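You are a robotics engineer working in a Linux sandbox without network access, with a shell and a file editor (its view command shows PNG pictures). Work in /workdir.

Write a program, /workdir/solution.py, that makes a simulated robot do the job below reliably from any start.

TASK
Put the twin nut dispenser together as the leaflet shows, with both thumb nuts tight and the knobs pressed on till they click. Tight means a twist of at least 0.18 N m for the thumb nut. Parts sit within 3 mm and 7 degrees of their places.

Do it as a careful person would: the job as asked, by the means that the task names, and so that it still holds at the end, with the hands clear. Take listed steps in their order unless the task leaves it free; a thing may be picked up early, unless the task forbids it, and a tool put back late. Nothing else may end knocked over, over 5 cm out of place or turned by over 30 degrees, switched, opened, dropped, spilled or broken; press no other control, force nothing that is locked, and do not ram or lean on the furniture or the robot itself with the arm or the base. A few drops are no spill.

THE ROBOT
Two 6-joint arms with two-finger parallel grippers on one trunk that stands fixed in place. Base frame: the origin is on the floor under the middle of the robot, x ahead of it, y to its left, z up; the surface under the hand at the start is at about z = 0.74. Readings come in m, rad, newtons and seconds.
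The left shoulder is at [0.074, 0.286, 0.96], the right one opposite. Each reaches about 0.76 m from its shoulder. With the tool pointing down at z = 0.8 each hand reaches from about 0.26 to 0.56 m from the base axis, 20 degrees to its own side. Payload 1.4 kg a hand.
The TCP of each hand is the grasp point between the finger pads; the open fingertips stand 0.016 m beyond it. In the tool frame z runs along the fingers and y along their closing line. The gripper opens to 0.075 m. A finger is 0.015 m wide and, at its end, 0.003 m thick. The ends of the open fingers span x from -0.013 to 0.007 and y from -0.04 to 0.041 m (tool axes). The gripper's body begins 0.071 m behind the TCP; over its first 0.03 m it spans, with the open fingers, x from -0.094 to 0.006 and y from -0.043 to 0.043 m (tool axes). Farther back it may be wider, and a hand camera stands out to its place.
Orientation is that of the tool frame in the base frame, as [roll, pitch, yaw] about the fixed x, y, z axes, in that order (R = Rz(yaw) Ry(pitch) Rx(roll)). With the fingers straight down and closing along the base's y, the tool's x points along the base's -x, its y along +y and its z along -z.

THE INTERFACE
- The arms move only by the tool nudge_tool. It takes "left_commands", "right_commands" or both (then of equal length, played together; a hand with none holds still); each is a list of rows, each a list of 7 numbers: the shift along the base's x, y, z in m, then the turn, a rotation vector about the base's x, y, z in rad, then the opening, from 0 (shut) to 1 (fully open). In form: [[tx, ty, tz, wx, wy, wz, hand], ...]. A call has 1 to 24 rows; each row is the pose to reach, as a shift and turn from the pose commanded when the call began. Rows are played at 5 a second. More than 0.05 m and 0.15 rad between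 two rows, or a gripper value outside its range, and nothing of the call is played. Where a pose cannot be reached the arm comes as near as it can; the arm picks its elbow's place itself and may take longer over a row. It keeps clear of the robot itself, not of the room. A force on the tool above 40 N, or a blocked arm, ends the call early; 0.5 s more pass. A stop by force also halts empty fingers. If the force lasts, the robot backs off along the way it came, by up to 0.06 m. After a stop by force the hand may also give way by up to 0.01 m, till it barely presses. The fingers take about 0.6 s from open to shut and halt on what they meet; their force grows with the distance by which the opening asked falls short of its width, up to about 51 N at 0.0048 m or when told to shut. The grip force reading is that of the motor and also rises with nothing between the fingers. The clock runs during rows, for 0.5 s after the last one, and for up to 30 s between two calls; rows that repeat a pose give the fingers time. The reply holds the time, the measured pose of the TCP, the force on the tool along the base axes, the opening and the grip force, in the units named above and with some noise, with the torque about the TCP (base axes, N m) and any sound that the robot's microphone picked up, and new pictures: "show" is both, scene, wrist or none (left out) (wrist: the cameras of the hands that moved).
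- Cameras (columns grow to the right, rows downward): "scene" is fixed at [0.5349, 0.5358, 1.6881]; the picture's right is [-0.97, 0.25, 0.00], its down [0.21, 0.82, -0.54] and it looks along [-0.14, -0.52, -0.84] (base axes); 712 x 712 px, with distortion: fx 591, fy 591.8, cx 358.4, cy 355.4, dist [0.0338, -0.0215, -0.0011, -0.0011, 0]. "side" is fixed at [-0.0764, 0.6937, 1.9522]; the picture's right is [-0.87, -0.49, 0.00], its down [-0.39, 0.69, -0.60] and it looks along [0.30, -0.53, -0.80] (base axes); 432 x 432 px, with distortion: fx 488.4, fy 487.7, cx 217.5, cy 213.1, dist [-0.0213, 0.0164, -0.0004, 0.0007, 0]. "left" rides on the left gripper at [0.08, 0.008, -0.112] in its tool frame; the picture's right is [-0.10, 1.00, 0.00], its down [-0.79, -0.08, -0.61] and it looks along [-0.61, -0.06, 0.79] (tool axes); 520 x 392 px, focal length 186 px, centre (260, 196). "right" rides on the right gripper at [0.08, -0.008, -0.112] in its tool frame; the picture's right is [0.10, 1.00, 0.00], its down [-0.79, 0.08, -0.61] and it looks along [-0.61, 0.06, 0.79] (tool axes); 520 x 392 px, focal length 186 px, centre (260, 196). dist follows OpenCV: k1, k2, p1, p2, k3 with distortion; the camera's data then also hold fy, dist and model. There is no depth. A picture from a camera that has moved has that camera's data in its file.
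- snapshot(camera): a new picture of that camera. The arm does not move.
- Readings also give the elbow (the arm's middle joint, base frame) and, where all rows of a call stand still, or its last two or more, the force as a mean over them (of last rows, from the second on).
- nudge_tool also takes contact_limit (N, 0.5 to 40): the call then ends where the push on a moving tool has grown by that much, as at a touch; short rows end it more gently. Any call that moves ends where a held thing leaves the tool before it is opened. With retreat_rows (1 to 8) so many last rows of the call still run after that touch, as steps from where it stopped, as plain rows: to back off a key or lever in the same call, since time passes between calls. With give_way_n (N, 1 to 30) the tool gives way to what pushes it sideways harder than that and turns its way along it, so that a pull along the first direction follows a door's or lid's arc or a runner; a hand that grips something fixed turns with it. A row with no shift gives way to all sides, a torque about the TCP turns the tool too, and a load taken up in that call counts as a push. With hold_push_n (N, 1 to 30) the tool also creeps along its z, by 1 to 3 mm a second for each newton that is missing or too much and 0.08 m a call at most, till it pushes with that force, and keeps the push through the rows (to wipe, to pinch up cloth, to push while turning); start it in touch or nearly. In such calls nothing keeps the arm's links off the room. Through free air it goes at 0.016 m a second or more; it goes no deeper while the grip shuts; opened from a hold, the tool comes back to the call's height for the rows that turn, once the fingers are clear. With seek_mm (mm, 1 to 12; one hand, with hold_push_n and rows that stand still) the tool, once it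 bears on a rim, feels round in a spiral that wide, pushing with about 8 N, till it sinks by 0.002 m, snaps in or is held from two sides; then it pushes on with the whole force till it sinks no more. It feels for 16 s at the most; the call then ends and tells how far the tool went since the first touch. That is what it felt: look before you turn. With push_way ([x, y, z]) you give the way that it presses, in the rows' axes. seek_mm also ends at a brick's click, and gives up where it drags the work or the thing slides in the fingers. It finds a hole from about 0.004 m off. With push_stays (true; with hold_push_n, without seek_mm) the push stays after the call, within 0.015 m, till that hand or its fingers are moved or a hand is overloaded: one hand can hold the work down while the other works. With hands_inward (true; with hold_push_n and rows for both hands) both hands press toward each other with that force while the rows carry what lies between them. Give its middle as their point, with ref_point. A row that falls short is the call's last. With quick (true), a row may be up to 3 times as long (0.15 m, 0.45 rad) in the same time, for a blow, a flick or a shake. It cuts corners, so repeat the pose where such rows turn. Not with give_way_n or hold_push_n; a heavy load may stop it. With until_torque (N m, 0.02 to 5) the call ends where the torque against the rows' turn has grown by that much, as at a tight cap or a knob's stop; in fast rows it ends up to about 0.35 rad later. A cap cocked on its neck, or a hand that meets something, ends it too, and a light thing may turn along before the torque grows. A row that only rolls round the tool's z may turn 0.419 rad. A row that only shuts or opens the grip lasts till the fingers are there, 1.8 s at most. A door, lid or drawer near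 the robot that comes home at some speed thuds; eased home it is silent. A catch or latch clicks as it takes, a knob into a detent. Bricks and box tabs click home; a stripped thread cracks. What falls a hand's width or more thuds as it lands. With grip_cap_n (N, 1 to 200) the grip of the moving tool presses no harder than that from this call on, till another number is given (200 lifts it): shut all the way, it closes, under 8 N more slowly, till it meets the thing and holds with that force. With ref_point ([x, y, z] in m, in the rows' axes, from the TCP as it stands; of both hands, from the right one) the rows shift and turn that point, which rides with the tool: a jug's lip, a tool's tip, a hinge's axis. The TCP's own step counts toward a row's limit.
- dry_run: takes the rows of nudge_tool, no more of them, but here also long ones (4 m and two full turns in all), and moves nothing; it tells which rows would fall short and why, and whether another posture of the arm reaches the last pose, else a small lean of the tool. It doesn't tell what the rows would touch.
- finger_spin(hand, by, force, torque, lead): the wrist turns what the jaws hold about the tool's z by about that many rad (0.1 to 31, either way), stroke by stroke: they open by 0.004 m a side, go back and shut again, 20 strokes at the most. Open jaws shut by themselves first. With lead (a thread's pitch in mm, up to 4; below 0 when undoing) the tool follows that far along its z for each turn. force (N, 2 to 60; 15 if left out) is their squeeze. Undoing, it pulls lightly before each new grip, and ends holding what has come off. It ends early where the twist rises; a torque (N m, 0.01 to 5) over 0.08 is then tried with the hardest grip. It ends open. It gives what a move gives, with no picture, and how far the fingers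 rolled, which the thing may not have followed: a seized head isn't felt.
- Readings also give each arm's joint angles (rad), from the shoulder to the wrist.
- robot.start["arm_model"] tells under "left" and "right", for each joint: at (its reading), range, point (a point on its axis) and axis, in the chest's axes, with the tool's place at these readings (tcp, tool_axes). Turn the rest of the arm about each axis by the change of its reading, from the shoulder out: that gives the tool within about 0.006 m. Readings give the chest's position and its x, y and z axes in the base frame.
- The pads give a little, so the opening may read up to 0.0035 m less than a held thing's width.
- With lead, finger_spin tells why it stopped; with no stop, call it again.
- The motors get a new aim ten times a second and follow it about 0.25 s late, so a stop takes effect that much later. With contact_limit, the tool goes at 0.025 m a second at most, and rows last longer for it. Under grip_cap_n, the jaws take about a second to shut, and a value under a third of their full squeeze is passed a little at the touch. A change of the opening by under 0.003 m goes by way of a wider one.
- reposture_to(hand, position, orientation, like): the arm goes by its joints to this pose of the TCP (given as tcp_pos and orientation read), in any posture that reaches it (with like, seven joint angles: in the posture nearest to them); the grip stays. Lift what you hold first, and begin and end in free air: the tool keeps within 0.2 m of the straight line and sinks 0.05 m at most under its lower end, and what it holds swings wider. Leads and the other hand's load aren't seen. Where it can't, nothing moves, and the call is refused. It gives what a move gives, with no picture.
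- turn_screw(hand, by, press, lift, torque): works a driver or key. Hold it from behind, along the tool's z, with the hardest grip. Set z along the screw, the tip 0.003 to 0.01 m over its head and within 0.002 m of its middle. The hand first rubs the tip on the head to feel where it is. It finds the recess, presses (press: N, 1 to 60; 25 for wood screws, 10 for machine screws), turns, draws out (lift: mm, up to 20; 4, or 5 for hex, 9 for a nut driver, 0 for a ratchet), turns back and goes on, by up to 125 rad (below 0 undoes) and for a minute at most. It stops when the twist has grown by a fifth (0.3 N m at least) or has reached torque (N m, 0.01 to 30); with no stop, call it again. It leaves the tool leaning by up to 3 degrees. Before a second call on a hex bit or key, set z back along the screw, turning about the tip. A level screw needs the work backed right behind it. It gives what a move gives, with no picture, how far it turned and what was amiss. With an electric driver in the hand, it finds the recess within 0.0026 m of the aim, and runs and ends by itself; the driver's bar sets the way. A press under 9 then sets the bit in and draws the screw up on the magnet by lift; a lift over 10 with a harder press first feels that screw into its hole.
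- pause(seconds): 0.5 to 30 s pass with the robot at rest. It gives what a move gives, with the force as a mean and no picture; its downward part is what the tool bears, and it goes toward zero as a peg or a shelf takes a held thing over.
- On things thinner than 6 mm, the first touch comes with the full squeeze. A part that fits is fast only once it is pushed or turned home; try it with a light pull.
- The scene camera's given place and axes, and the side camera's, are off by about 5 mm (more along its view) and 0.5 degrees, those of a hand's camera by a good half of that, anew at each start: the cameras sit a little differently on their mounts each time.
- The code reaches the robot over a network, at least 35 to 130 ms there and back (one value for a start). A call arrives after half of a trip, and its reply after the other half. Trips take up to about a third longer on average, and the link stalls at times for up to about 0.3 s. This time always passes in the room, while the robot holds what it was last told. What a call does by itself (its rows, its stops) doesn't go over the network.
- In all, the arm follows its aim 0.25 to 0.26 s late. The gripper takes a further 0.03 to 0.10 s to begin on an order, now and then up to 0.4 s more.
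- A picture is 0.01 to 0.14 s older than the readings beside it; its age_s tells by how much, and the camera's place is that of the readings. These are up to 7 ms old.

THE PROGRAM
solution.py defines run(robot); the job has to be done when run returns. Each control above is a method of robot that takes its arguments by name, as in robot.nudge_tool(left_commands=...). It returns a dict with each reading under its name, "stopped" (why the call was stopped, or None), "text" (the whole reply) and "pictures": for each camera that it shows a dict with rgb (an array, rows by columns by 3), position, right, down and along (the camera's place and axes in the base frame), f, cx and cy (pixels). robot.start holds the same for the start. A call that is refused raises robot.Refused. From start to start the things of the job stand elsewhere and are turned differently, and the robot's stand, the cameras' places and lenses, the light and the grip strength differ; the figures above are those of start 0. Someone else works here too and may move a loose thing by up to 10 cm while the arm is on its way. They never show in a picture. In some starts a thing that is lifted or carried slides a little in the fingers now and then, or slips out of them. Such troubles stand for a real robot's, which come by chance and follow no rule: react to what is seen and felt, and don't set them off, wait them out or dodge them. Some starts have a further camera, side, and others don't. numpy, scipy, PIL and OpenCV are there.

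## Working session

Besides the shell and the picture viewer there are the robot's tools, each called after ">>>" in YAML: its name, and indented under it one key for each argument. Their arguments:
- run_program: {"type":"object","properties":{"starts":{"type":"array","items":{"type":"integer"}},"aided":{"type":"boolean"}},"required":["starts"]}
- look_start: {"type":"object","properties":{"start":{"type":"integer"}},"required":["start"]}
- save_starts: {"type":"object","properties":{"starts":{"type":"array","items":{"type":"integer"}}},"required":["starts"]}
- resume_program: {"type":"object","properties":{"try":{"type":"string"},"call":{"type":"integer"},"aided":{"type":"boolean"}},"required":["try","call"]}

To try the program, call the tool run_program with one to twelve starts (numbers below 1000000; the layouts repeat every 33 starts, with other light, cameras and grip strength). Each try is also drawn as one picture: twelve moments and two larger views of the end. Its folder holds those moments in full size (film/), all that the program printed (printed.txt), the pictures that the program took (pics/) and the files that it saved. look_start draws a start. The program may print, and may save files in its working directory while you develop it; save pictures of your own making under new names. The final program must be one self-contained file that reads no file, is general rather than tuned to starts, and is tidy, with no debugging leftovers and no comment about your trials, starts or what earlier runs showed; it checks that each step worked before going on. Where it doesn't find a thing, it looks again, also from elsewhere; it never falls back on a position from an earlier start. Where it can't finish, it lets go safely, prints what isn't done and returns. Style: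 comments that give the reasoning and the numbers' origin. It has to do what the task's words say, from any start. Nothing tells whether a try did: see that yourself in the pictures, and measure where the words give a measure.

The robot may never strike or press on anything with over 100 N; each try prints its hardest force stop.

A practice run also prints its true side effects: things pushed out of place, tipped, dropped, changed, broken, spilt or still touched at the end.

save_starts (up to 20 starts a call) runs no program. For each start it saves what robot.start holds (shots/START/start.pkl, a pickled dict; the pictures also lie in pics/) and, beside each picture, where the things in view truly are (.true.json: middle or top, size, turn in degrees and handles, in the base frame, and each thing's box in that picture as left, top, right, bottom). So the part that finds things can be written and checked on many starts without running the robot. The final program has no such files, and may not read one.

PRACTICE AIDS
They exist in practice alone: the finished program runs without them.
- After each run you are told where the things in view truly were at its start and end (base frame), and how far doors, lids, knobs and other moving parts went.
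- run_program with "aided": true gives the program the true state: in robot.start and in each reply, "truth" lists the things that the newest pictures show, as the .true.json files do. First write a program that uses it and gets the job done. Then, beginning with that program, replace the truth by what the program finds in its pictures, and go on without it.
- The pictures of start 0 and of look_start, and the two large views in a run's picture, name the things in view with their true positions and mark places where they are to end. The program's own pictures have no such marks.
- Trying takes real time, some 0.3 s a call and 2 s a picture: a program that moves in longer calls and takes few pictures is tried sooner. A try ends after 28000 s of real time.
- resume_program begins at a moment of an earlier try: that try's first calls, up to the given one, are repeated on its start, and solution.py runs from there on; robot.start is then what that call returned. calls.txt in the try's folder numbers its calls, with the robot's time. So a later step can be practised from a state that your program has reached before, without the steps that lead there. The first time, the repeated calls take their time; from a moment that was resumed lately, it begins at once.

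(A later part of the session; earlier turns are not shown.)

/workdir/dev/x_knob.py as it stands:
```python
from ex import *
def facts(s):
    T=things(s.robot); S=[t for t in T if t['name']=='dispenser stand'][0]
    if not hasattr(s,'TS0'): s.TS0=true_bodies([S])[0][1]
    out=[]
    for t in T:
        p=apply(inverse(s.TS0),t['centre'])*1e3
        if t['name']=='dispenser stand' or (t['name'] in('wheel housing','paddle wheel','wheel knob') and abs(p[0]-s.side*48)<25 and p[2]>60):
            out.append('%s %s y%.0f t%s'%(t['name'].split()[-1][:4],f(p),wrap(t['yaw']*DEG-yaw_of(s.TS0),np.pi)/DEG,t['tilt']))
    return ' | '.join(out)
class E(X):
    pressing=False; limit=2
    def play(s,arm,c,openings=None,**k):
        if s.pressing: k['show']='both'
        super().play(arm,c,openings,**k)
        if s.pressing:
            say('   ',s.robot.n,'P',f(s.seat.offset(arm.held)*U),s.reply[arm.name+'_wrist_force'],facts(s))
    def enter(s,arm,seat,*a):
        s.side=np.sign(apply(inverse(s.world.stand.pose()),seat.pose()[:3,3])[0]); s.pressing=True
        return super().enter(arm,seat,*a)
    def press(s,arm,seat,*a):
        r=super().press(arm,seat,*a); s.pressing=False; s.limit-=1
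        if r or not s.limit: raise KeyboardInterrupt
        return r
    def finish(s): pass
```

```bash
cd /workdir && awk '/== hopper/{c++} c>=1' runs/027_start20/log.txt | grep -v steer | head -120; grep -n "otherwise" -B6 runs/027_start20/log.txt | head -40
```

```text
== hopper call 351 t 754.6 cpu 86
  pick hopper right tilt 48 w 55.3 at [0.474 -0.237 0.794] trust 0.87
    352 look hopper 0.65  e-t(abs) [0.8 -1.7 0.2]
    355 look hopper 0.58  e-t [2.0 -1.8 -0.7] tilt 1
    width 54.9 in hand [1.4 2.2 0.1 -1.6 0.4 -0.3]
  STOP 356 stopped in row 10 (right hand): the held thing left the tool; the commanded pose is now the measured one
  TROUBLE 357 stopped in row 10 (right hand): the held thing left the tool; the commanded pose is now the measured one
    360 regain
== hopper call 360 t 779.0 cpu 88
  inspect [0.473 -0.044 0.794] 0.55
  pick hopper left tilt 36 w 2.5 at [0.635 0.459 0.794] trust 0.84
    363 look hopper 0.78  e-t(abs) [2.9 1.2 0.2]
    369 look hopper 0.82  e-t [0.2 3.2 0.6] tilt 1
    width 2.7 in hand [2.6 -0.0 4.7 -0.1 -0.5 -0.2]
    370 look hopper 0.85 stand -1.00 off [1.6 -0.2 13.4 -0.6 -1.0 -1.5] e-t [0.6 -0.7 0.4] tilt 1
    374 look hopper 0.78 stand -1.00 off [0.2 1.5 10.0 0.3 -1.0 -0.3] e-t [0.3 0.2 0.0] tilt 1
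    381 enter True [-1.2 -0.5 2.4 -0.6 -0.1 -0.2]
    382 look hopper 0.81 stand -1.00 off [-0.4 1.8 -0.2 1.0 0.1 0.3] e-t [0.6 -0.1 -0.1] tilt 0
    sink True
    leave
    384 look hopper 0.83 off [-0.1 0.5 0.6 0.3 -0.4 0.1] e-t [0.5 -0.8 0.7] tilt 0
== hopper call 384 t 819.1 cpu 94
  pick hopper right tilt 54 w 55.3 at [0.491 -0.289 0.783] trust 0.82
    386 look hopper 0.72  e-t(abs) [0.3 -1.2 -0.1]
    390 look hopper 0.25  e-t [2.2 -0.4 1.1] tilt 90
    width 54.9 in hand [0.1 -0.1 -3.0 0.0 -0.5 -0.0]
    392 look hopper 0.57 stand -1.00 off [29.1 0.8 0.4 1.1 -11.2 -3.2] e-t [-5.6 -2.9 -12.6] tilt 21
    396 look hopper 0.48 stand -1.00 off [1.2 2.1 9.4 1.7 0.1 1.2] e-t [-1.6 -1.3 -13.6] tilt 10
    401 enter True [-0.8 0.9 3.1 2.3 1.1 0.8]
    402 look hopper 0.26 stand -1.00 off [3.4 0.3 -6.1 0.3 -0.2 0.0] e-t [-6.3 -3.0 -19.1] tilt 10
    sink False
    403 right LOST ['red lid']
    403 look hopper 0.53 stand -1.00 off [4.3 4.6 26.6 2.4 -1.0 5.8] e-t [-6.6 -4.2 -13.4] tilt 10
    405 look hopper 0.50 stand -1.00 off [-1.4 -1.2 8.4 0.1 0.6 -0.3] e-t [-8.1 -4.1 -14.5] tilt 9
    409 enter True [-0.9 0.2 2.6 0.9 0.4 0.3]
    410 look hopper 0.48 stand -1.00 off [2.6 0.1 -5.3 0.1 -0.2 -0.0] e-t [-9.4 -4.3 -18.2] tilt 10
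    sink True
    leave
  HEARD 411 thud, thud
    412 look hopper 0.38 off [0.1 0.3 -0.2 -0.0 -0.0 0.0] 
== red lid call 412 t 874.0 cpu 102
  inspect [0.288 0.584 0.754] 0.55
  pick red lid left tilt 18 w 35.2 at [0.289 0.585 0.754] trust 1.00
    415 look lid 0.00  
  TROUBLE 415 something has been moved
== red lid call 415 t 886.4 cpu 103
  pick red lid left tilt 12 w 35.2 at [0.365 0.611 0.754] trust 1.00
    416 look lid 1.00  e-t(abs) [2.9 1.3 -0.2]
    419 look lid 0.48  e-t [0.4 5.1 1.6] tilt 1
    width 35.4 in hand [-0.6 -0.0 1.5 -0.0 0.1 -0.0]
    421 look lid 0.29 hopper 0.84 off [0.9 -1.1 23.7 -0.5 -0.4 -0.3] e-t [1.0 -3.0 -0.6] tilt 1
    424 look lid 0.54 hopper 0.86 off [-0.6 -1.3 14.2 -0.4 -1.1 -0.4] e-t [0.5 -2.3 2.8] tilt 0
    427 RUB from [-1.2 4.4 10.1 -0.3 -0.3 0.3]
    428 enter False [-0.6 1.4 10.9 -0.9 -0.5 0.2]
    429 look lid 0.59 hopper 0.83 off [-0.6 2.1 20.2 -0.9 -0.7 -0.1] e-t [0.4 -2.0 1.9] tilt 1
    432 look lid 0.69 hopper 0.90 off [-1.7 -1.1 13.3 -0.5 -0.5 0.4] e-t [1.2 -2.2 3.0] tilt 1
    434 enter True [-1.5 -1.8 3.3 -2.5 -0.7 -0.2]
    435 look lid 0.60 hopper 0.78 off [0.2 -1.7 2.9 0.6 -0.8 -0.2] e-t [1.1 -2.1 2.6] tilt 1
    sink True
    leave
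    437 look lid 0.91 off [-0.5 -0.0 0.5 2.0 -1.4 -0.0] e-t [0.1 -0.8 0.3] tilt 0
== green lid call 437 t 923.0 cpu 109
  pick green lid right tilt 54 w 13.0 at [0.437 -0.352 0.754] trust 0.99
    439 look lid 0.97  e-t(abs) [-0.1 -1.1 -0.2]
    442 look lid 0.79  e-t [2.3 -2.1 0.3] tilt 1
    width 13.4 in hand [1.2 -0.5 0.6 0.4 -0.1 -0.4]
    444 look lid 0.86 hopper 0.43 off [-3.8 1.5 19.0 1.6 1.3 -0.2] e-t [2.6 -0.6 0.4] tilt 3
    447 look lid 0.82 hopper 0.35 off [-2.4 -0.6 11.3 1.2 0.0 0.3] e-t [4.4 -0.2 1.8] tilt 1
    449 enter True [-0.2 -1.4 1.0 1.9 0.2 0.7]
    450 look lid 0.87 hopper 0.32 off [0.5 -3.5 -4.1 0.5 -0.4 -0.0] e-t [2.6 -0.6 0.8] tilt 0
    sink True
    leave
    452 look lid 0.00 off [-0.7 -0.4 0.3 0.2 -0.1 -0.3] 
  TROUBLE 452 the green lid is not in its seat
== green lid call 452 t 953.8 cpu 113
  inspect [0.435 0.117 0.754] 0.55
  pick green lid right tilt 48 w 13.0 at [0.496 0.024 0.754] trust 0.88
    461 look lid 0.00  
  TROUBLE 461 something has been moved
== green lid call 461 t 985.2 cpu 118
  inspect [0.491 0.024 0.754] 0.55
  pick green lid left tilt 36 w 35.2 at [0.530 -0.051 0.754] trust 0.36
    472 left LOST ['green lid']
    472 look lid 0.00  
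  TROUBLE 472 something has been moved
== green lid call 472 t 1021.8 cpu 125
  inspect [0.532 -0.055 0.754] 0.55
  pick green lid left tilt 42 w 35.2 at [0.558 -0.048 0.754] trust 0.38
    484 left LOST ['green lid']
    484 look lid 0.00  
  TROUBLE 484 something has been moved
== green lid call 484 t 1059.4 cpu 132
  inspect [0.559 -0.048 0.754] 0.55
  pick green lid right tilt 54 w 13.0 at [0.496 0.022 0.754] trust 0.56
    494 look lid 0.00  
  TROUBLE 494 something has been moved
== green lid call 494 t 1092.5 cpu 137
  inspect [0.496 0.022 0.754] 0.55
  pick green lid right tilt 48 w 13.0 at [0.543 -0.065 0.754] trust 0.32
    504 right LOST ['green lid']
    504 look lid 0.00  
  TROUBLE 504 something has been moved
== green lid call 504 t 1125.1 cpu 143
  inspect [0.542 -0.065 0.754] 0.55
  pick green lid left tilt 42 w 35.2 at [0.542 -0.039 0.754] trust 0.23
    514 left LOST ['green lid']
    514 look lid 0.00  
  TROUBLE 514 something has been moved
== green lid call 514 t 1155.7 cpu 150
  inspect [0.543 -0.036 0.754] 0.55
  pick green lid left tilt 18 w 13.0 at [0.549 0.162 0.754] trust 0.66
    523 look lid 0.00  
  TROUBLE 523 something has been moved
== green lid call 523 t 1185.4 cpu 155
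  inspect [0.549 0.165 0.754] 0.55
  pick green lid left tilt 54 w 13.0 at [0.554 0.140 0.754] trust 0.70
    530 look lid 0.00  
  TROUBLE 530 something has been moved
== green lid call 530 t 1207.2 cpu 160
  inspect [0.554 0.140 0.754] 0.55
111-    213 look stand -1.00  e-t(abs) [0.6 0.9 1.8]
112-    213 look stand 1.00  e-t(abs) [0.6 1.1 1.8]
113-    stand [0.419 0.175] -94 {'name': 'dispenser stand', 'centre': [0.407, 0.175, 0.795], 'size': [0.27, 0.113, 0.11], 'yaw': -94.0, 'tilt': 0, 'foot_top_z': [0.74, 0.85]}
114-== housing call 213 t 495.8 cpu 47
115-  pick housing left tilt 12 w 58.0 at [0.274 0.472 0.772] trust 0.47
116-    214 look housing 0.56  e-t(abs) [6.4 -2.6 0.5]
117:  TROUBLE 214 the housing lies otherwise than it seemed
--
155-    sink True
156-    leave
157-    256 look wheel 0.92 off [-0.1 1.8 0.6 0.3 -15.8 -0.6] e-t [0.3 -1.0 0.7] tilt 90
158-== paddle wheel call 256 t 583.9 cpu 64
159-  pick paddle wheel left tilt 6 w 21.7 at [0.455 0.388 0.758] trust 0.85
160-    257 look wheel 0.85  e-t(abs) [18.6 1.9 -0.2]
161:  TROUBLE 257 the paddle wheel lies otherwise than it seemed
```

```bash
cd /workdir; wc -l src/*.py dev/*.py; cat solution.py; nproc; free -g
```

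```text
   194 src/10_geom.py
   125 src/20_parts.py
   263 src/25_arm.py
   364 src/30_vision.py
   135 src/35_search.py
   206 src/40_world.py
   316 src/50_plan.py
   191 src/60_motion.py
    98 src/65_eyes.py
   316 src/70_hands.py
   290 src/80_job.py
    23 dev/an.py
    18 dev/armerr.py
    29 dev/armfit.py
    72 dev/ba.py
    88 dev/base.py
    16 dev/colplot.py
    37 dev/colstat.py
    25 dev/core.py
    50 dev/e25.py
    11 dev/ed.py
    29 dev/eng.py
    26 dev/ent.py
    66 dev/est.py
     6 dev/estp.py
    92 dev/ex.py
    52 dev/fingerfit.py
    23 dev/fit1.py
    52 dev/harness.py
    10 dev/jd.py
    34 dev/kin.py
    10 dev/kp.py
    17 dev/lag.py
     4 dev/lag2.py
    11 dev/lag3.py
    27 dev/looks.py
    13 dev/mk_layouts.py
    62 dev/mock.py
    61 dev/models0.py
    16 dev/mont.py
   176 dev/old_geom.py
   212 dev/old_vision.py
    12 dev/plot.py
     9 dev/pv.py
    10 dev/rd.py
   117 dev/refit.py
    11 dev/replay.py
     8 dev/show.py
    24 dev/slides.py
    14 dev/summ.py
    23 dev/t_block.py
    18 dev/t_cam.py
     9 dev/t_cls.py
    20 dev/t_cmd.py
    14 dev/t_est.py
    21 dev/t_find.py
    30 dev/t_hold.py
    10 dev/t_leaf.py
    10 dev/t_leaf2.py
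     6 dev/t_leaf3.py
    42 dev/t_plan.py
    11 dev/t_plat.py
    18 dev/t_rack.py
    10 dev/t_rake.py
    14 dev/t_route.py
    22 dev/t_survey.py
    15 dev/t_top.py
     8 dev/t_v.py
    20 dev/t_zoom.py
    20 dev/truth.py
    16 dev/view.py
    25 dev/x_knob.py
    14 dev/z.py
     7 dev/zz.py
  4474 total
import sys; sys.path.insert(0,'/workdir/dev')
from x_knob import *
def run(robot): main(robot,E)
2
               total        used        free      shared  buff/cache   available
Mem:               3           0           3           0           0           3
Swap:              0           0           0
```

```bash
cd /workdir; cat src/70_hands.py | head -420
```

```text
# ------------------------------------------------------------------ taking and placing parts

# For each part: the squeeze (N), and how near (mm, along its x and y) it is brought to its seat before it is
# let in. That is a little under half of what the seat and its chamfers catch.
HANDLING = {STAND: (200,), CUP: (15, 1.0, 1.0), PLATE: (38, 0.8, 0.8), NUT: (30, 0.7, 0.7), HOUSING: (25, 1.2, 1.2),
            WHEEL: (18, 1.4, 0.8), KNOB: (38, 0.8, 0.8), HOPPER: (25, 1.1, 1.1), RED_LID: (25, 1.2, 1.2),
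            GREEN_LID: (25, 1.2, 1.2), RED_TICKET: (10, 0.7, 0.9), GREEN_TICKET: (10, 0.7, 0.9)}
GAP = 4 * MM


class Hands(Eyes):
    def approach(self, arm, body, grip):
        """Brings the open fingers round a part, having seen from just above it that it is still there."""
        def above(margin):
            T = body.pose() @ grip.T
            top = apply(body.pose(), body.kind.mesh.points)[:, 2].max()
            return shifted(T, (max(top - apply(T, (0, 0, 0.016))[2], 0) + margin) * EZ)

        self.use(arm)
        expected, lost = body.middle(), self.world.missing()
        self.travel(arm, above(0.025), grip.opening, show="wrist")
        quality = self.look(arm.name, body).get(body, 1)
        if quality < 0.4 and not body.parent:
            body.trust = 0
            body.refuted.append(expected)
        elif quality < 0.25 and body.kind not in TICKETS:
            self.world.mislay(body)
        if self.world.missing() != lost:
            self.world.discover(self.view, 0.55)
            raise Trouble("something has been moved")
        if self.world.review(self.view, body) or norm(body.middle() - expected) > 0.02:
            raise Trouble("the %s lies otherwise than it seemed" % body.kind.name)
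        self.line(arm, above(0.008), body.pose() @ grip.T)
        self.steer(arm, body.pose() @ grip.T, np.eye(4), spread((2, 3, 1.8), 3), tries=3)
        if norm((body.pose() @ grip.T - arm.pose())[:3, 3]) > 8 * MM:
            self.withdraw(arm)
            arm.astray = True
            raise Trouble("the fingers do not get round the " + body.kind.name)

    def shut(self, arm, body, grip):
        self.fingers(arm, 0, grip_cap_n=HANDLING[body.kind][0])
        if abs(arm.width - grip.width) > min(4 * MM, 0.6 * grip.width):
            self.world.stir(body)
            raise Trouble("the fingers missed the " + body.kind.name)

    def pick(self, arm, body, grip):
        self.approach(arm, body, grip)
        self.shut(arm, body, grip)
        body.source = body.parent and Seat(body.kind, body.parent, body.local, 10)
        self.world.take(arm, body, grip)
        self.line(arm, shifted(arm.pose(), 0.035 * (body.source.pose()[:3, 2] if body.source else EZ)), show="wrist")
        self.watch(arm, 0.2)

    def watch(self, arm, slide, *others):
        """Looks at the held part, which may have slid a little."""
        self.world.stir(arm.held, slide)
        return self.look(arm.name, arm.held, *others).get(arm.held, 1)

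    def let_go(self, arm, opening):
        """Opens the fingers once the arm has stopped pushing."""
        arm.held, arm.load = None, np.zeros(6)
        self.play(arm, [arm.q + arm.sag] * 2, [0, opening])

    def put_down(self, arm, pose):
        body = arm.held
        self.travel(arm, shifted(pose, 0.025 * EZ) @ inverse(body.local), show="wrist")
        self.watch(arm, 0.3)
        self.line(arm, shifted(pose, -3 * MM * EZ) @ inverse(body.local), speed=0.25, free=False)
        place = shifted(pose, (body.pose() - pose)[:3, 3] * (1, 1, 0))
        self.let_go(arm, arm.grip.ajar)
        self.world.lay(body, place, 3, 3)
        body.trust = self.world.SURE
        self.withdraw(arm, show="wrist")
        if self.look(arm.name, body).get(body, 1) < 0.4:
            self.world.mislay(body)

    def draw(self, arm, body, pose, drag):
        """Sets the hopper in the hand over a body, at this pose, and draws the body over the table with it."""
        hopper, expected = arm.held, body.middle()
        self.travel(arm, shifted(pose, 0.035 * EZ) @ inverse(hopper.local), show="wrist")
        self.watch(arm, 0.3, body)
        pose = shifted(pose, (body.middle() - expected) * (1, 1, 0))
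        for shift in 0.028 * EZ, *np.linspace(0 * drag, drag, 2 + int(norm(drag) / 0.04)):
            self.line(arm, shifted(pose, shift) @ inverse(hopper.local), speed=0.3)
            self.steer(arm, shifted(pose, shift), hopper.local, spread((3, 3, 2), 3), tries=2)
        # The body trails at the hopper's wall.
        self.world.lay(body, shifted(body.pose(), drag * (1 - 0.015 / norm(drag))), 12, 0)
        self.line(arm, shifted(arm.pose(), 0.045 * EZ))

    @staticmethod
    def aim(arm, seat, height):
        """The tool's pose that holds its part this far out of the seat."""
        return seat.pose() @ frame(height * EZ) @ inverse(arm.held.local)

    @staticmethod
    def stroke(arm):
        """The joints' turns that take the held part a metre along its z. A joint that moves stops a little off its
        aim and spoils what it has been steered to, so as few take part as keep the stroke fairly straight.
        Upward, the shoulder does it alone."""
        pose = arm.held.pose()
        J, weights = arm.steering(pose), np.array([1, 1, 30, 0.05, 0.05, 0.05])

        def plan(joints):
            A = J[:, joints] * weights[:, None]
            turn = np.linalg.solve(A.T @ A + 1e-4 * np.eye(len(joints)), A[2]) @ np.eye(6)[joints]
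            turn /= (J @ turn)[2]
            scatter = (J[:2] - np.outer(J[:2] @ turn, J[2]))[:, joints] * SCATTER[joints]
            return norm(np.r_[scatter.ravel(), 2 * MM * J[:2] @ turn, 0.3 * MM * J[3:5] @ turn]), turn

        return min(map(plan, [[1]] if pose[2, 2] > 0.7 else SUBSETS), key=lambda entry: entry[0])[1]

    def line_up(self, arm, seat, stroke, aside):
        """Brings the held part to just before its seat, by eye, and gives the point that it is aimed at. One camera
        judges distance worst, so after a miss the part is brought aside (mm) along the line of sight."""
        kind = seat.kind
        _, x, y = HANDLING[kind]
        size = kind.radius / MM
        slack = spread((x, y, 1.8), np.array([min(1.5 / size, 0.035)] * 2 + [1.2 * y / size if kind.period else 0.3]) / DEG)
        sight = apply(inverse(seat.pose()), self.world.cameras[arm.name].pose()[:3, 3]) * (1, 1, 0)
        mouth = frame(seat.entry * EZ + aside * MM * sight / norm(sight) * (x, y, 0))
        self.line(arm, self.aim(arm, seat, seat.entry + GAP + 2 * MM), speed=0.3)
        self.steer(arm, seat.pose() @ mouth, arm.held.local, 2 * slack, stroke, GAP, 2)
        for _ in range(3):
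            self.watch(arm, 0.12, seat.parent)
            if self.steer(arm, seat.pose() @ mouth, arm.held.local, slack, stroke, GAP, 6) < 4 * MM:
                break
        return mouth[:2, 3]

    def rub(self, arm, push, miss=(0, 0)):
        """Pushes the held part in with this force (N), while a force that is just enough to stir the wrist circles
        round it: so it slides down a chamfer. A steady pull takes it back by as much as it missed its aim."""
        t, J, stroke = np.arange(13), arm.steering(arm.held.pose()), self.stroke(arm)
        side = np.interp(t, (0, 10, 12), (0.9, 1.7, 0))
        twist = 0.2 * np.sin(1.9 * t) * (t < 11) * (arm.held.kind.period > 0)
        loads = np.c_[side * np.cos(1.2 * t), side * np.sin(1.2 * t), np.full(13, -push), np.zeros((13, 2)), twist]
        loads[:, :2] -= np.clip(np.linalg.solve(J[:2] / STIFFNESS @ J[:2].T, miss), -1.5, 1.5)
        lead = -0.6 * np.sign(stroke) * (abs(stroke) > 0.7) * arm.band
        self.play(arm, arm.q + arm.sag + lead + loads @ J / STIFFNESS)

    def enter(self, arm, seat, stroke, aim):
        """Lets the part into the mouth of its seat, and feels for it if the part comes down on the rim."""
        def entered():
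            return seat.offset(arm.held)[2] < seat.entry - 3.5 * MM

        self.follow(arm, [arm.q + stroke * (seat.entry - seat.offset(arm.held)[2] - 6 * MM)], 0.12, free=False)
        if not entered():
            self.rub(arm, 3, seat.offset(arm.held)[:2] - aim)
        return entered()

    def sink(self, arm, seat):
        """Takes a part that has entered to the bottom of its seat."""
        for shake in False, True:
            if shake:
                self.rub(arm, 3.5, seat.offset(arm.held)[:2])
            self.line(arm, self.aim(arm, seat, -3 * MM), speed=0.25, free=False, show="wrist")
            quality = self.watch(arm, 0.3, seat.parent)
            offset = seat.offset(arm.held)
            if offset[2] < 3 * MM:
                break
        # What is this far in and upright will drop the rest of the way.
        return (offset[2] < max(3 * MM, seat.entry - 0.014) and norm(offset[:2]) < 4.5 * MM
                and seat.tilt(arm.held) < 12 * DEG and quality > 0.35)

    def press(self, arm, seat, aim):
        """Presses a knob along its shaft till it clicks. That takes some 4 N; from about 9 N on the stand would tip.

        The wheel has 5 mm of play, so a knob that stops farther out than that has met the shaft's end."""
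        force, rubbed = 2, False
        for _ in range(12):
            before, J = seat.offset(arm.held)[2], arm.steering(arm.held.pose())
            ahead = self.led(arm, [arm.q - np.linalg.solve(J, 2 * MM * np.eye(6)[2])])[0] - force * J[2] / STIFFNESS
            self.play(arm, [(arm.command + ahead) / 2, ahead, ahead])
            depth = seat.offset(arm.held)[2]
            stuck = before - depth < 1.2 * MM
            if "snap" in self.heard or force > 7.5 or depth < -0.011 or (stuck and rubbed and depth > 4 * MM):
                break
            if stuck and depth > 4 * MM:
                self.rub(arm, 3, seat.offset(arm.held)[:2] - aim)
                rubbed = True
            elif stuck:
                force += 1.5
        return "snap" in self.heard

    def insert(self, arm, seat):
        body, arm.target, self.heard = arm.held, seat, ""
        self.travel(arm, self.aim(arm, seat, seat.entry + HOVER), show="wrist")
        self.watch(arm, 0.25, seat.parent)
        for aside in 0, 1.4, -1.4, 0, 3, -3:
            if not self.world.stand.trust:
                raise Trouble("the stand has been moved")
            stroke = self.stroke(arm)
            aim = self.line_up(arm, seat, stroke, aside)
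            if self.enter(arm, seat, stroke, aim) and (self.press(arm, seat, aim) if seat.kind is KNOB else self.sink(arm, seat)):
                break
            out = seat.entry + 0.012 - seat.offset(body)[2]
            self.line(arm, shifted(arm.pose(), out * seat.pose()[:3, 2]), speed=0.3, show="wrist")
            self.world.stir(seat.parent, 0.2)
            self.watch(arm, 0.6, seat.parent)
        else:
            raise Trouble("the %s does not go in" % seat.kind.name)
        self.leave(arm, seat)

    def leave(self, arm, seat):
        """Lets go of a part at its seat, and sees that it sits there."""
        body, loose = arm.held, (2, 8, 2) if seat.kind is WHEEL else 2
        self.let_go(arm, arm.grip.ajar)
        body.parent, body.local = seat.parent, seat.local
        self.world.belief.forget(body, spread(1.5, loose))
        self.withdraw(arm, show="both")
        quality = self.look(arm.name, body).get(body, 1)
        afar = self.look("scene").get(body, 0)
        offset = seat.offset(body)
        if quality < 0.3 and afar < 0.3:
            self.world.mislay(body)
            raise Trouble("the %s is not in its seat" % body.kind.name)
        askew = offset[2] > 3.5 * MM or norm(offset[:2]) > 4.5 * MM or seat.tilt(body) > 7 * DEG
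        if askew and quality > 0.6 and seat.kind is not KNOB:
            raise Trouble("the %s sits askew" % body.kind.name)
        self.world.belief.impose(body, seat.pose(), spread((1.2, 1.2, 0.4), np.multiply(loose, (0.5, 0.7, 1))), seat.pose())

    def sweep(self, nut):
        """The arm, grip and stretch of yaws that turn a nut the farthest in one stroke, clockwise from above."""
        best, yaws = (0.5,), -np.arange(48) * 15 * DEG
        for arm in self.world.arms.values():
            room = Room(self.world, arm, [nut], other_arm=False)
            for grip in GRIPS[NUT]:
                poses = nut.pose() @ hinge(2, yaws) @ grip.T
                costs = np.tile(posture_cost(room, poses[:24], [0 * EZ, 0.035 * EZ], grip.opening), 2)
                onward = (costs[1:] < 2.5) & (abs(np.diff(arm.solve(poses)[0], axis=0)).max(1) < 0.5)
                for first in np.flatnonzero(costs[:24] < 2.5):
                    steps = np.argmin(np.r_[onward[first:first + 14], False])
                    worth = steps - grip.tilt / 12 - costs[first:first + steps + 1].mean()
                    if steps > 1 and worth + 9 > best[0]:
                        best = worth + 9, arm, grip, yaws[first], steps * 15 * DEG
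        if len(best) == 1:
            raise Trouble("no room to turn the thumb nut")
        return best[1:]

    def swing(self, arm, nut, grip, start, end, speed, rise=0.0):
        """Commands that take the tool round a nut from one yaw to another, in an arch that rises so high."""
        turns = hinge(2, np.linspace(start, end, 15))
        turns[1:-1, 2, 3] = rise
        path = self.paced(arm, arm.solve(nut.pose() @ turns @ grip.T)[0], speed)
        return self.led(arm, [*path, path[-1]])

    def tighten(self, nut, bottom):
        """Screws a nut down its 6 turns of 1 mm. At the end the pads slip on it, at about 0.4 N m: that is twice
        the twist asked for, and too little to turn the stand. The joints' friction reads as up to 0.16 N m.

        Slipping pads soon roll off the nut, so the last turns go bit by bit, and the twist is read after each."""
        arm, grip, first, span = self.sweep(nut)
        self.world.belief.attach(nut, nut.parent, nut.pose() @ hinge(2, first))
        self.approach(arm, nut, grip)
        left = bottom.offset(nut)[2] / MM
        while True:
            self.shut(arm, nut, grip)
            near = left - span / (2 * np.pi) < 0.5
            yaws = -np.r_[0, np.linspace(20 * DEG, span, int(span / (45 * DEG)) + 1)] if near else (0, -span)
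            for start, end in zip(yaws, yaws[1:]):
                self.play(arm, self.swing(arm, nut, grip, start, end, 1.6 if near else 2.1), quick=True)
                left -= (start - end) / (2 * np.pi)
                twist = self.reply[arm.name + "_moment"][2]
                if twist > 0.19:
                    break
            nut.local[2, 3] = bottom.local[2, 3] + max(left, 0) * MM
            # The proof is a high twist at the very start of a new grip.
            tight = near and start == 0 and twist > 0.27
            if tight or left < -2.5:
                break
            self.play(arm, [arm.command, *self.swing(arm, nut, grip, end, 0, 2.7, 4 * MM)], grip.opening, quick=True)
            self.steer(arm, nut.pose() @ grip.T, np.eye(4), spread((2.5, 3, 2.2), 4), tries=2)
        self.let_go(arm, grip.opening)
        self.world.stir(self.world.stand, 0.15)
        self.world.belief.loosen(nut, spread((0, 0, 2), 0))
        self.withdraw(arm, show="both")
        self.look(arm.name, self.world.stand)
        return tight

    def grasp_for(self, poses):
        """The arm and grip that can follow the stand through the most of these poses, and through how many."""
        stand, best = self.world.stand, (-np.inf, None, None, 0)
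        for arm in self.world.arms.values():
            room = Room(self.world, arm, [b for b in self.world.bodies if b.root() is stand], other_arm=False)
            for grip in GRIPS[STAND]:
                costs = posture_cost(room, poses @ grip.T, [0 * EZ, 0.045 * EZ], grip.opening)
                smooth = abs(np.diff(arm.solve(poses @ grip.T)[0], axis=0)).max(1) < 0.4
                count = np.argmin(np.r_[(costs < 2) & np.r_[True, smooth], False])
                if count > 1 and count - abs(grip.tilt) / 6 - costs[:count].mean() > best[0]:
                    best = count - abs(grip.tilt) / 6 - costs[:count].mean(), arm, grip, count
        if not best[1]:
            raise Trouble("no grip can turn the stand")
        return best[1:]

    def twirl(self, poses):
        """Slides the stand through as many of these poses as one grip allows. It weighs over 2 kg, too much to carry,
        so the hand takes 12 N of that off the table and leads by the friction that is left."""
        stand, flat = self.world.stand, [0, 1, 5]
        arm, grip, count = self.grasp_for(poses)
        self.approach(arm, stand, grip)
        self.shut(arm, stand, grip)
        hold = inverse(stand.pose()) @ arm.pose()
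        wrench = np.array([0, 0, 12, 0, 0, np.sign(difference(poses[1], poses[0])[5])], float)
        for piece in np.array_split(poses[1:count], count // 2):
            path, J = arm.solve(piece @ hold)[0], arm.steering(frame(stand.pose()[:3, 3]))
            arm.load = wrench @ J / STIFFNESS
            self.follow(arm, path, 0.6, free=False)
            wrench[flat] += 0.6 * np.linalg.solve(J[flat] / STIFFNESS @ J[flat].T, J[flat] @ (path[-1] - arm.q))
            pose = arm.pose() @ inverse(hold)
            self.world.lay(stand, planar(*pose[:2, 3], TABLE, yaw_of(pose)), 6, 5)
        self.play(arm, np.linspace(arm.command, arm.q + arm.sag, 5))
        self.let_go(arm, grip.opening)
        self.withdraw(arm, show="both")
        self.look(arm.name, stand)
        self.look("scene", stand)
```

```bash
cd /workdir; cat src/80_job.py
```

```text
# ------------------------------------------------------------------ the job

# The radius that the stand sweeps as it turns.
SWEPT = 0.152


class Job(Hands):
    def __init__(self, robot):
        super().__init__(robot, World(robot.start))
        # Holds that have been tried, parts that have been put down on the way, and those sought in vain.
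        self.shunned, self.detours, self.sought = [], [], []
        self.tight, self.turns = [], 0

        def pair(kinds, x, y, z, entry):
            return [Seat(kind, self.world.stand, at(s * x, y, z), entry) for s, kind in zip((-1, 1), kinds)]

        # The seats, step by step as the leaflet has them. Left is at -x. A nut slides on as far as its thread.
        wheels, hoppers = pair([WHEEL] * 2, STATION, 0, 124.2, 31), pair([HOPPER] * 2, STATION, 0, 130, 8)
        self.steps = [
            pair([CUP] * 2, STATION, 0, DECK, 7),
            [Seat(PLATE, self.world.stand, at(0, 0, POST_TOP), STUD_TOP - POST_TOP)],
            pair([NUT] * 2, STUD, 0, STUD_TOP - 6, 6),
            pair([HOUSING] * 2, STATION, 0, PLATE_TOP - 23, 23),
            wheels,
            [Seat(KNOB, seat, at(0, -32, 0) @ hinge(0, np.pi / 2), 12.7) for seat in wheels],
            hoppers,
            [Seat(kind, seat, at(0, 0, 100), 8) for kind, seat in zip((RED_LID, GREEN_LID), hoppers)],
            pair(TICKETS, STATION, -57, DECK, 10)]
        self.seats = sum(self.steps, [])
        # A ticket cannot be taken up from the table, so it changes hands in a slot or in the rack.
        self.pockets = self.steps[-1] + [Seat(b.kind, b.parent, b.local, 10) for b in self.world.kit if b.kind in TICKETS]

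    def loose(self, *kinds):
        return [b for b in self.world.bodies if b.kind in kinds and all(seat.body is not b for seat in self.seats)]

    def lying(self):
        """The parts that are still on the table."""
        return [body for body in self.loose(*{seat.kind for seat in self.seats}) if not body.parent]

    def unfilled(self, steps):
        return [(seat.kind, seat.pose()) for seats in steps for seat in seats if not seat.body]

    def match(self, seats):
        """Plans for the parts and their seats, the best first: twins go where the two of them get most easily.
        The harder ticket goes first, while the other's slot is free to help."""
        plans = {body: Carriage(self.world, body, self.shunned) for seat in seats for body in self.loose(seat.kind)}
        costs = {(body, seat): min(plans[body].direct(seat), 6 + 9 * np.isinf(plans[body].taking).all())
                 for seat in seats for body in self.loose(seat.kind)}

        def total(pair):
            others = sum(cost for (b, s), cost in costs.items() if b is not pair[0] and s is not pair[1])
            return (0.99 if pair[0].kind in TICKETS else 1.01) * costs[pair] + others

        return [(plans[body], seat) for body, seat in sorted(costs, key=total)]

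    def fetch(self, body, arm, grip, here):
        self.world.belief.attach(body, body.parent, here)
        self.shunned.append((body, arm, grip))
        self.pick(arm, body, grip)

    def carry(self, body, arm, grip, here, there, seat):
        self.fetch(body, arm, grip, here)
        if seat.parent:
            seat.local = inverse(seat.parent.pose()) @ there
            self.insert(arm, seat)
        else:
            self.put_down(arm, there)

    def put_away(self, arm):
        """Empties a hand: a ticket goes back where it came from, anything else to the nearest good place."""
        body = arm.held
        if body.kind in TICKETS and body.source:
            return self.insert(arm, body.source)
        plan = Carriage(self.world, body, grips=[arm.grip])
        k = plan.holds.index((arm, arm.grip))
        costs, poses = min(map(plan.costs, plan.stations(toppled=body.fallen)),
                           key=lambda table: table[0][k] + norm((table[1][k] - body.pose())[:3, 3]))
        self.put_down(arm, poses[k])

    def set_aside(self, body, taboo=None):
        """Takes a part to a free place, from which it can be fetched even when the dispenser is whole."""
        plan = Carriage(self.world, body, self.shunned).suppose(extra=self.unfilled(self.steps))
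        stations = plan.stations(taboo)
        cost, *leg = plan.first_leg(stations) if stations and self.detours.count(body) < 3 else [np.inf]
        if np.isfinite(cost):
            self.carry(body, *leg)
            self.detours.append(body)
        return np.isfinite(cost)

    def foresee(self):
        """Sets aside a part that the growing dispenser would shut in. Tells whether there was one."""
        for k, seats in enumerate(self.steps):
            gone = self.loose(*{seat.kind for seat in sum(self.steps[:k], [])})
            for body in self.loose(*{seat.kind for seat in seats}):
                if not body.parent and norm(body.middle() - self.world.stand.middle()) < 0.3:
                    plan = Carriage(self.world, body)
                    later = plan.suppose(gone, self.unfilled(self.steps[:k + 1])).ease(plan.place)
                    if later > max(2.5, plan.taking.min() + 1) and self.set_aside(body):
                        return True
        return False

    def unblock(self, plan, seat):
        """Sets aside a part that is in the hand's way to another one, or to its seat. Tells whether there was one."""
        for place in plan.place, seat:
            cost, point = plan.suppose().ease(place), place.pose()[:3, 3]
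            for body in self.lying() if cost > 3.5 else ():
                if (body is not plan.body and norm(body.middle() - point) < 0.3
                        and plan.suppose([body]).ease(place) < min(cost, 12) - 2 and self.set_aside(body, (point, 0.2))):
                    return True
        plan.suppose()
        return False

    def rake(self, body):
        """One move toward getting at a low part that lies out of reach: an open hopper is set over it (over a lid's
        handle) and draws it nearer. Tells whether there was a way."""
        world, plan, pose = self.world, Carriage(self.world, body), body.pose()
        foot = TABLE + (0.018 if body.kind in LIDS else 0.006)

        def passes(kind, start, drag):
            # The shapes are raised a little, so that the table does not count.
            points = apply(shifted(start, 0.008 * EZ), skin(kind))
            return plan.rooms[0].distance(points + np.linspace(0, 1, 12)[:, None, None] * drag).min() > 0.007

        drags = [length * T[:3, 0] for length in (0.07, 0.12, 0.17, 0.23) for T in hinge(2, np.arange(48) * 7.5 * DEG)]
        ends = sorted((plan.ease(Seat(body.kind, None, shifted(pose, drag * 0.85))) + 8 * norm(drag), k)
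                      for k, drag in enumerate(drags) if passes(body.kind, pose, drag))
        hoods = [planar(*body.middle()[:2], foot, yaw) for yaw in np.arange(9) * 20 * DEG]
        goals = [Seat(HOPPER, None, hood, drag=drags[k]) for cost, k in ends if cost < 5 for hood in hoods
                 if passes(HOPPER, hood, drags[k])][:30]
        legs = [(hopper, *Carriage(world, hopper, self.shunned, GRIPS[HOPPER] + RAKE_GRIPS).first_leg(goals, 3))
                for hopper in self.lying() if hopper.kind is HOPPER and goals]
        hopper, cost, arm, grip, here, there, seat = min(legs, key=lambda leg: leg[1], default=[np.inf] * 7)
        if np.isinf(cost):
            return False
        self.detours.append(body)
        if seat.drag is None:
            self.carry(hopper, arm, grip, here, there, seat)
        else:
            self.fetch(hopper, arm, grip, here)
            self.draw(arm, body, there, seat.drag)
            self.put_away(arm)
            body.trust = 0
        return True

    def gather(self):
        """Rakes in a part that hardly any grip reaches, even with the other loose parts gone. Tells whether it did."""
        for body in self.lying():
            if body.kind in (NUT, KNOB, *LIDS) and self.detours.count(body) < 5:
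                plan = Carriage(self.world, body)
                if plan.taking.min() > 5.5 and plan.suppose(self.lying()).ease(plan.place) > 5.5 and self.rake(body):
                    return True
        return False

    def advance(self, seats):
        """Carries one part one leg of its way."""
        world = self.world
        # All that may be in the way is looked for, but only what is needed now has to be found.
        others = [body for body in world.missing() if body not in self.sought]
        self.locate(others, needed=False)
        self.sought += [body for body in others if not body.trust]
        self.locate([world.stand] + [body for body in world.kit if body.kind in [seat.kind for seat in seats]])
        if self.foresee() or self.gather():
            return
        for plan, seat in self.match(seats):
            body = plan.body
            if self.unblock(plan, seat):
                return
            cost, *leg = plan.first_leg([seat], 3 + 2 * self.detours.count(body), self.pockets * (body.kind in TICKETS))
            if np.isfinite(cost):
                self.carry(body, *leg)
                if leg[-1] is seat:
                    seat.body = body
                else:
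                    self.detours.append(body)
                return
        raise Trouble("no grip takes the %s to its place" % seats[0].kind.name)

    def face_front(self):
        """One move toward a stand that faces the robot: it turns round the nearest point that has room for that."""
        world = self.world
        self.turns += 1
        self.locate([world.stand])
        pose = world.stand.pose()
        turn, here = wrap(-np.pi / 2 - yaw_of(pose)), pose[:2, 3]
        grid = here + np.mgrid[-0.1:0.045:0.01, -0.08:0.085:0.01].reshape(2, -1).T
        free = {b: KDTree(apply(b.pose(), skin(b.kind))[:, :2]).query(grid)[0] - SWEPT for b in world.bodies
                if not b.parent and b is not world.stand}
        cost = np.linalg.norm(grid - here, axis=1) / 0.03 + 30 * ramp(grid[:, 0] - world.table[0], 0.13, 0.08)
        # Far from the arms, a hand has to lean over and cannot turn far.
        cost += 6 * ramp(np.min([np.linalg.norm(grid - arm.foot[:2], axis=1) for arm in world.arms.values()], 0), 0.46, 0.6)
        cost += sum((30 if body.kind in SCENERY else 3) * ramp(room, 0.022, 0) for body, room in free.items())
        for body, room in free.items():
            if room[cost.argmin()] < 0.008 and body.kind not in SCENERY and self.set_aside(body, (grid[cost.argmin()], SWEPT + 0.02)):
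                return
        turns = np.linspace(0, turn, 2 + int(abs(turn) / (8 * DEG)))
        places = here + np.outer(ramp(abs(turns), 0, 22 * DEG), grid[cost.argmin()] - here)
        self.twirl(np.array([planar(*place, TABLE, yaw_of(pose) + t) for place, t in zip(places, turns)]))

    def screw(self, seat):
        nut = seat.body
        bottom = Seat(NUT, seat.parent, shifted(seat.local, -6 * MM * EZ))
        self.locate([self.world.stand])
        tight, height = self.tighten(nut, bottom), bottom.offset(nut)[2]
        if height > 4.5 * MM:
            seat.body = None
            raise Trouble("the thumb nut has not caught its thread")
        if not tight or height > 2.5 * MM:
            raise Trouble("the thumb nut is not tight")
        self.tight.append(seat)
        seat.local = bottom.local
        self.world.belief.impose(nut, bottom.pose(), spread(0.3, (0.5, 0.5, np.inf)), bottom.pose())

    def recover(self):
        """After a mishap: empties the hands and takes them clear."""
        for arm in self.world.arms.values():
            body, seat = arm.held, arm.target
            if body and not arm.holds() and seat and norm(seat.offset(body)[:2]) < 0.012:
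                # It may have dropped into its seat; if so, it is taken from there and put in properly.
                self.leave(arm, seat)
            elif body and not arm.holds():
                arm.held = None
                self.world.mislay(body)
                self.fingers(arm, arm.grip.opening)
            elif not body and arm.opening == 0:
                self.let_go(arm, min(arm.width + 0.016, OPEN))
                self.withdraw(arm)
            if arm.astray:
                self.travel(arm, polar(arm, *PARK))
                self.regain(arm)
            if arm.held:
                self.put_away(arm)
        for seat in self.seats:
            if seat.body and not seat.body.parent:
                seat.body = None

    def undone(self):
        return [seat for seat in self.seats if not seat.body or (seat.kind is NUT and seat not in self.tight)]

    def proceed(self):
        """Makes the next move in the leaflet's order."""
        undone = self.undone()
        seats = next([seat for seat in step if seat in undone] for step in self.steps if undone[0] in step)
        screwed = [seat for seat in seats if seat.body]
        # Knobs and tickets go on from the front, so the stand has to face the robot. The plate gives a hold
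        # to turn it by until the housings cover it.
        askew = abs(wrap(yaw_of(self.world.stand.pose()) + np.pi / 2)) > (12 if self.turns else 45) * DEG
        if screwed:
            self.screw(screwed[0])
        elif seats[0].kind is HOUSING and len(seats) == 2 and askew and self.turns < 14:
            self.face_front()
        else:
            self.advance(seats)

    def assemble(self):
        """Goes on, clearing up after each mishap, for as long as that gets the work further."""
        self.survey()
        least, patience, last = np.inf, 0, Trouble("the parts do not get to their places")
        while self.undone():
            if len(self.undone()) < least:
                least, patience = len(self.undone()), 30
            if patience <= 0:
                raise last
            try:
                self.recover()
                self.proceed()
                patience -= 1
            except Trouble as trouble:
                last, patience = trouble, patience - 3

    def finish(self):
        """Leaves the hands empty and clear of the work."""
        for _ in range(4):
            try:
                self.recover()
                return self.park(*self.world.arms.values())
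            except Trouble as trouble:
                print("While clearing up: %s." % trouble)


def run(robot):
    cv2.setNumThreads(1)
    job = Job(robot)
    try:
        job.assemble()
        print("The dispenser is put together.")
    except Trouble as trouble:
        print("Not finished: %s. Still to do: %s." % (trouble, ", ".join(seat.kind.name for seat in job.undone())))
    job.finish()
```

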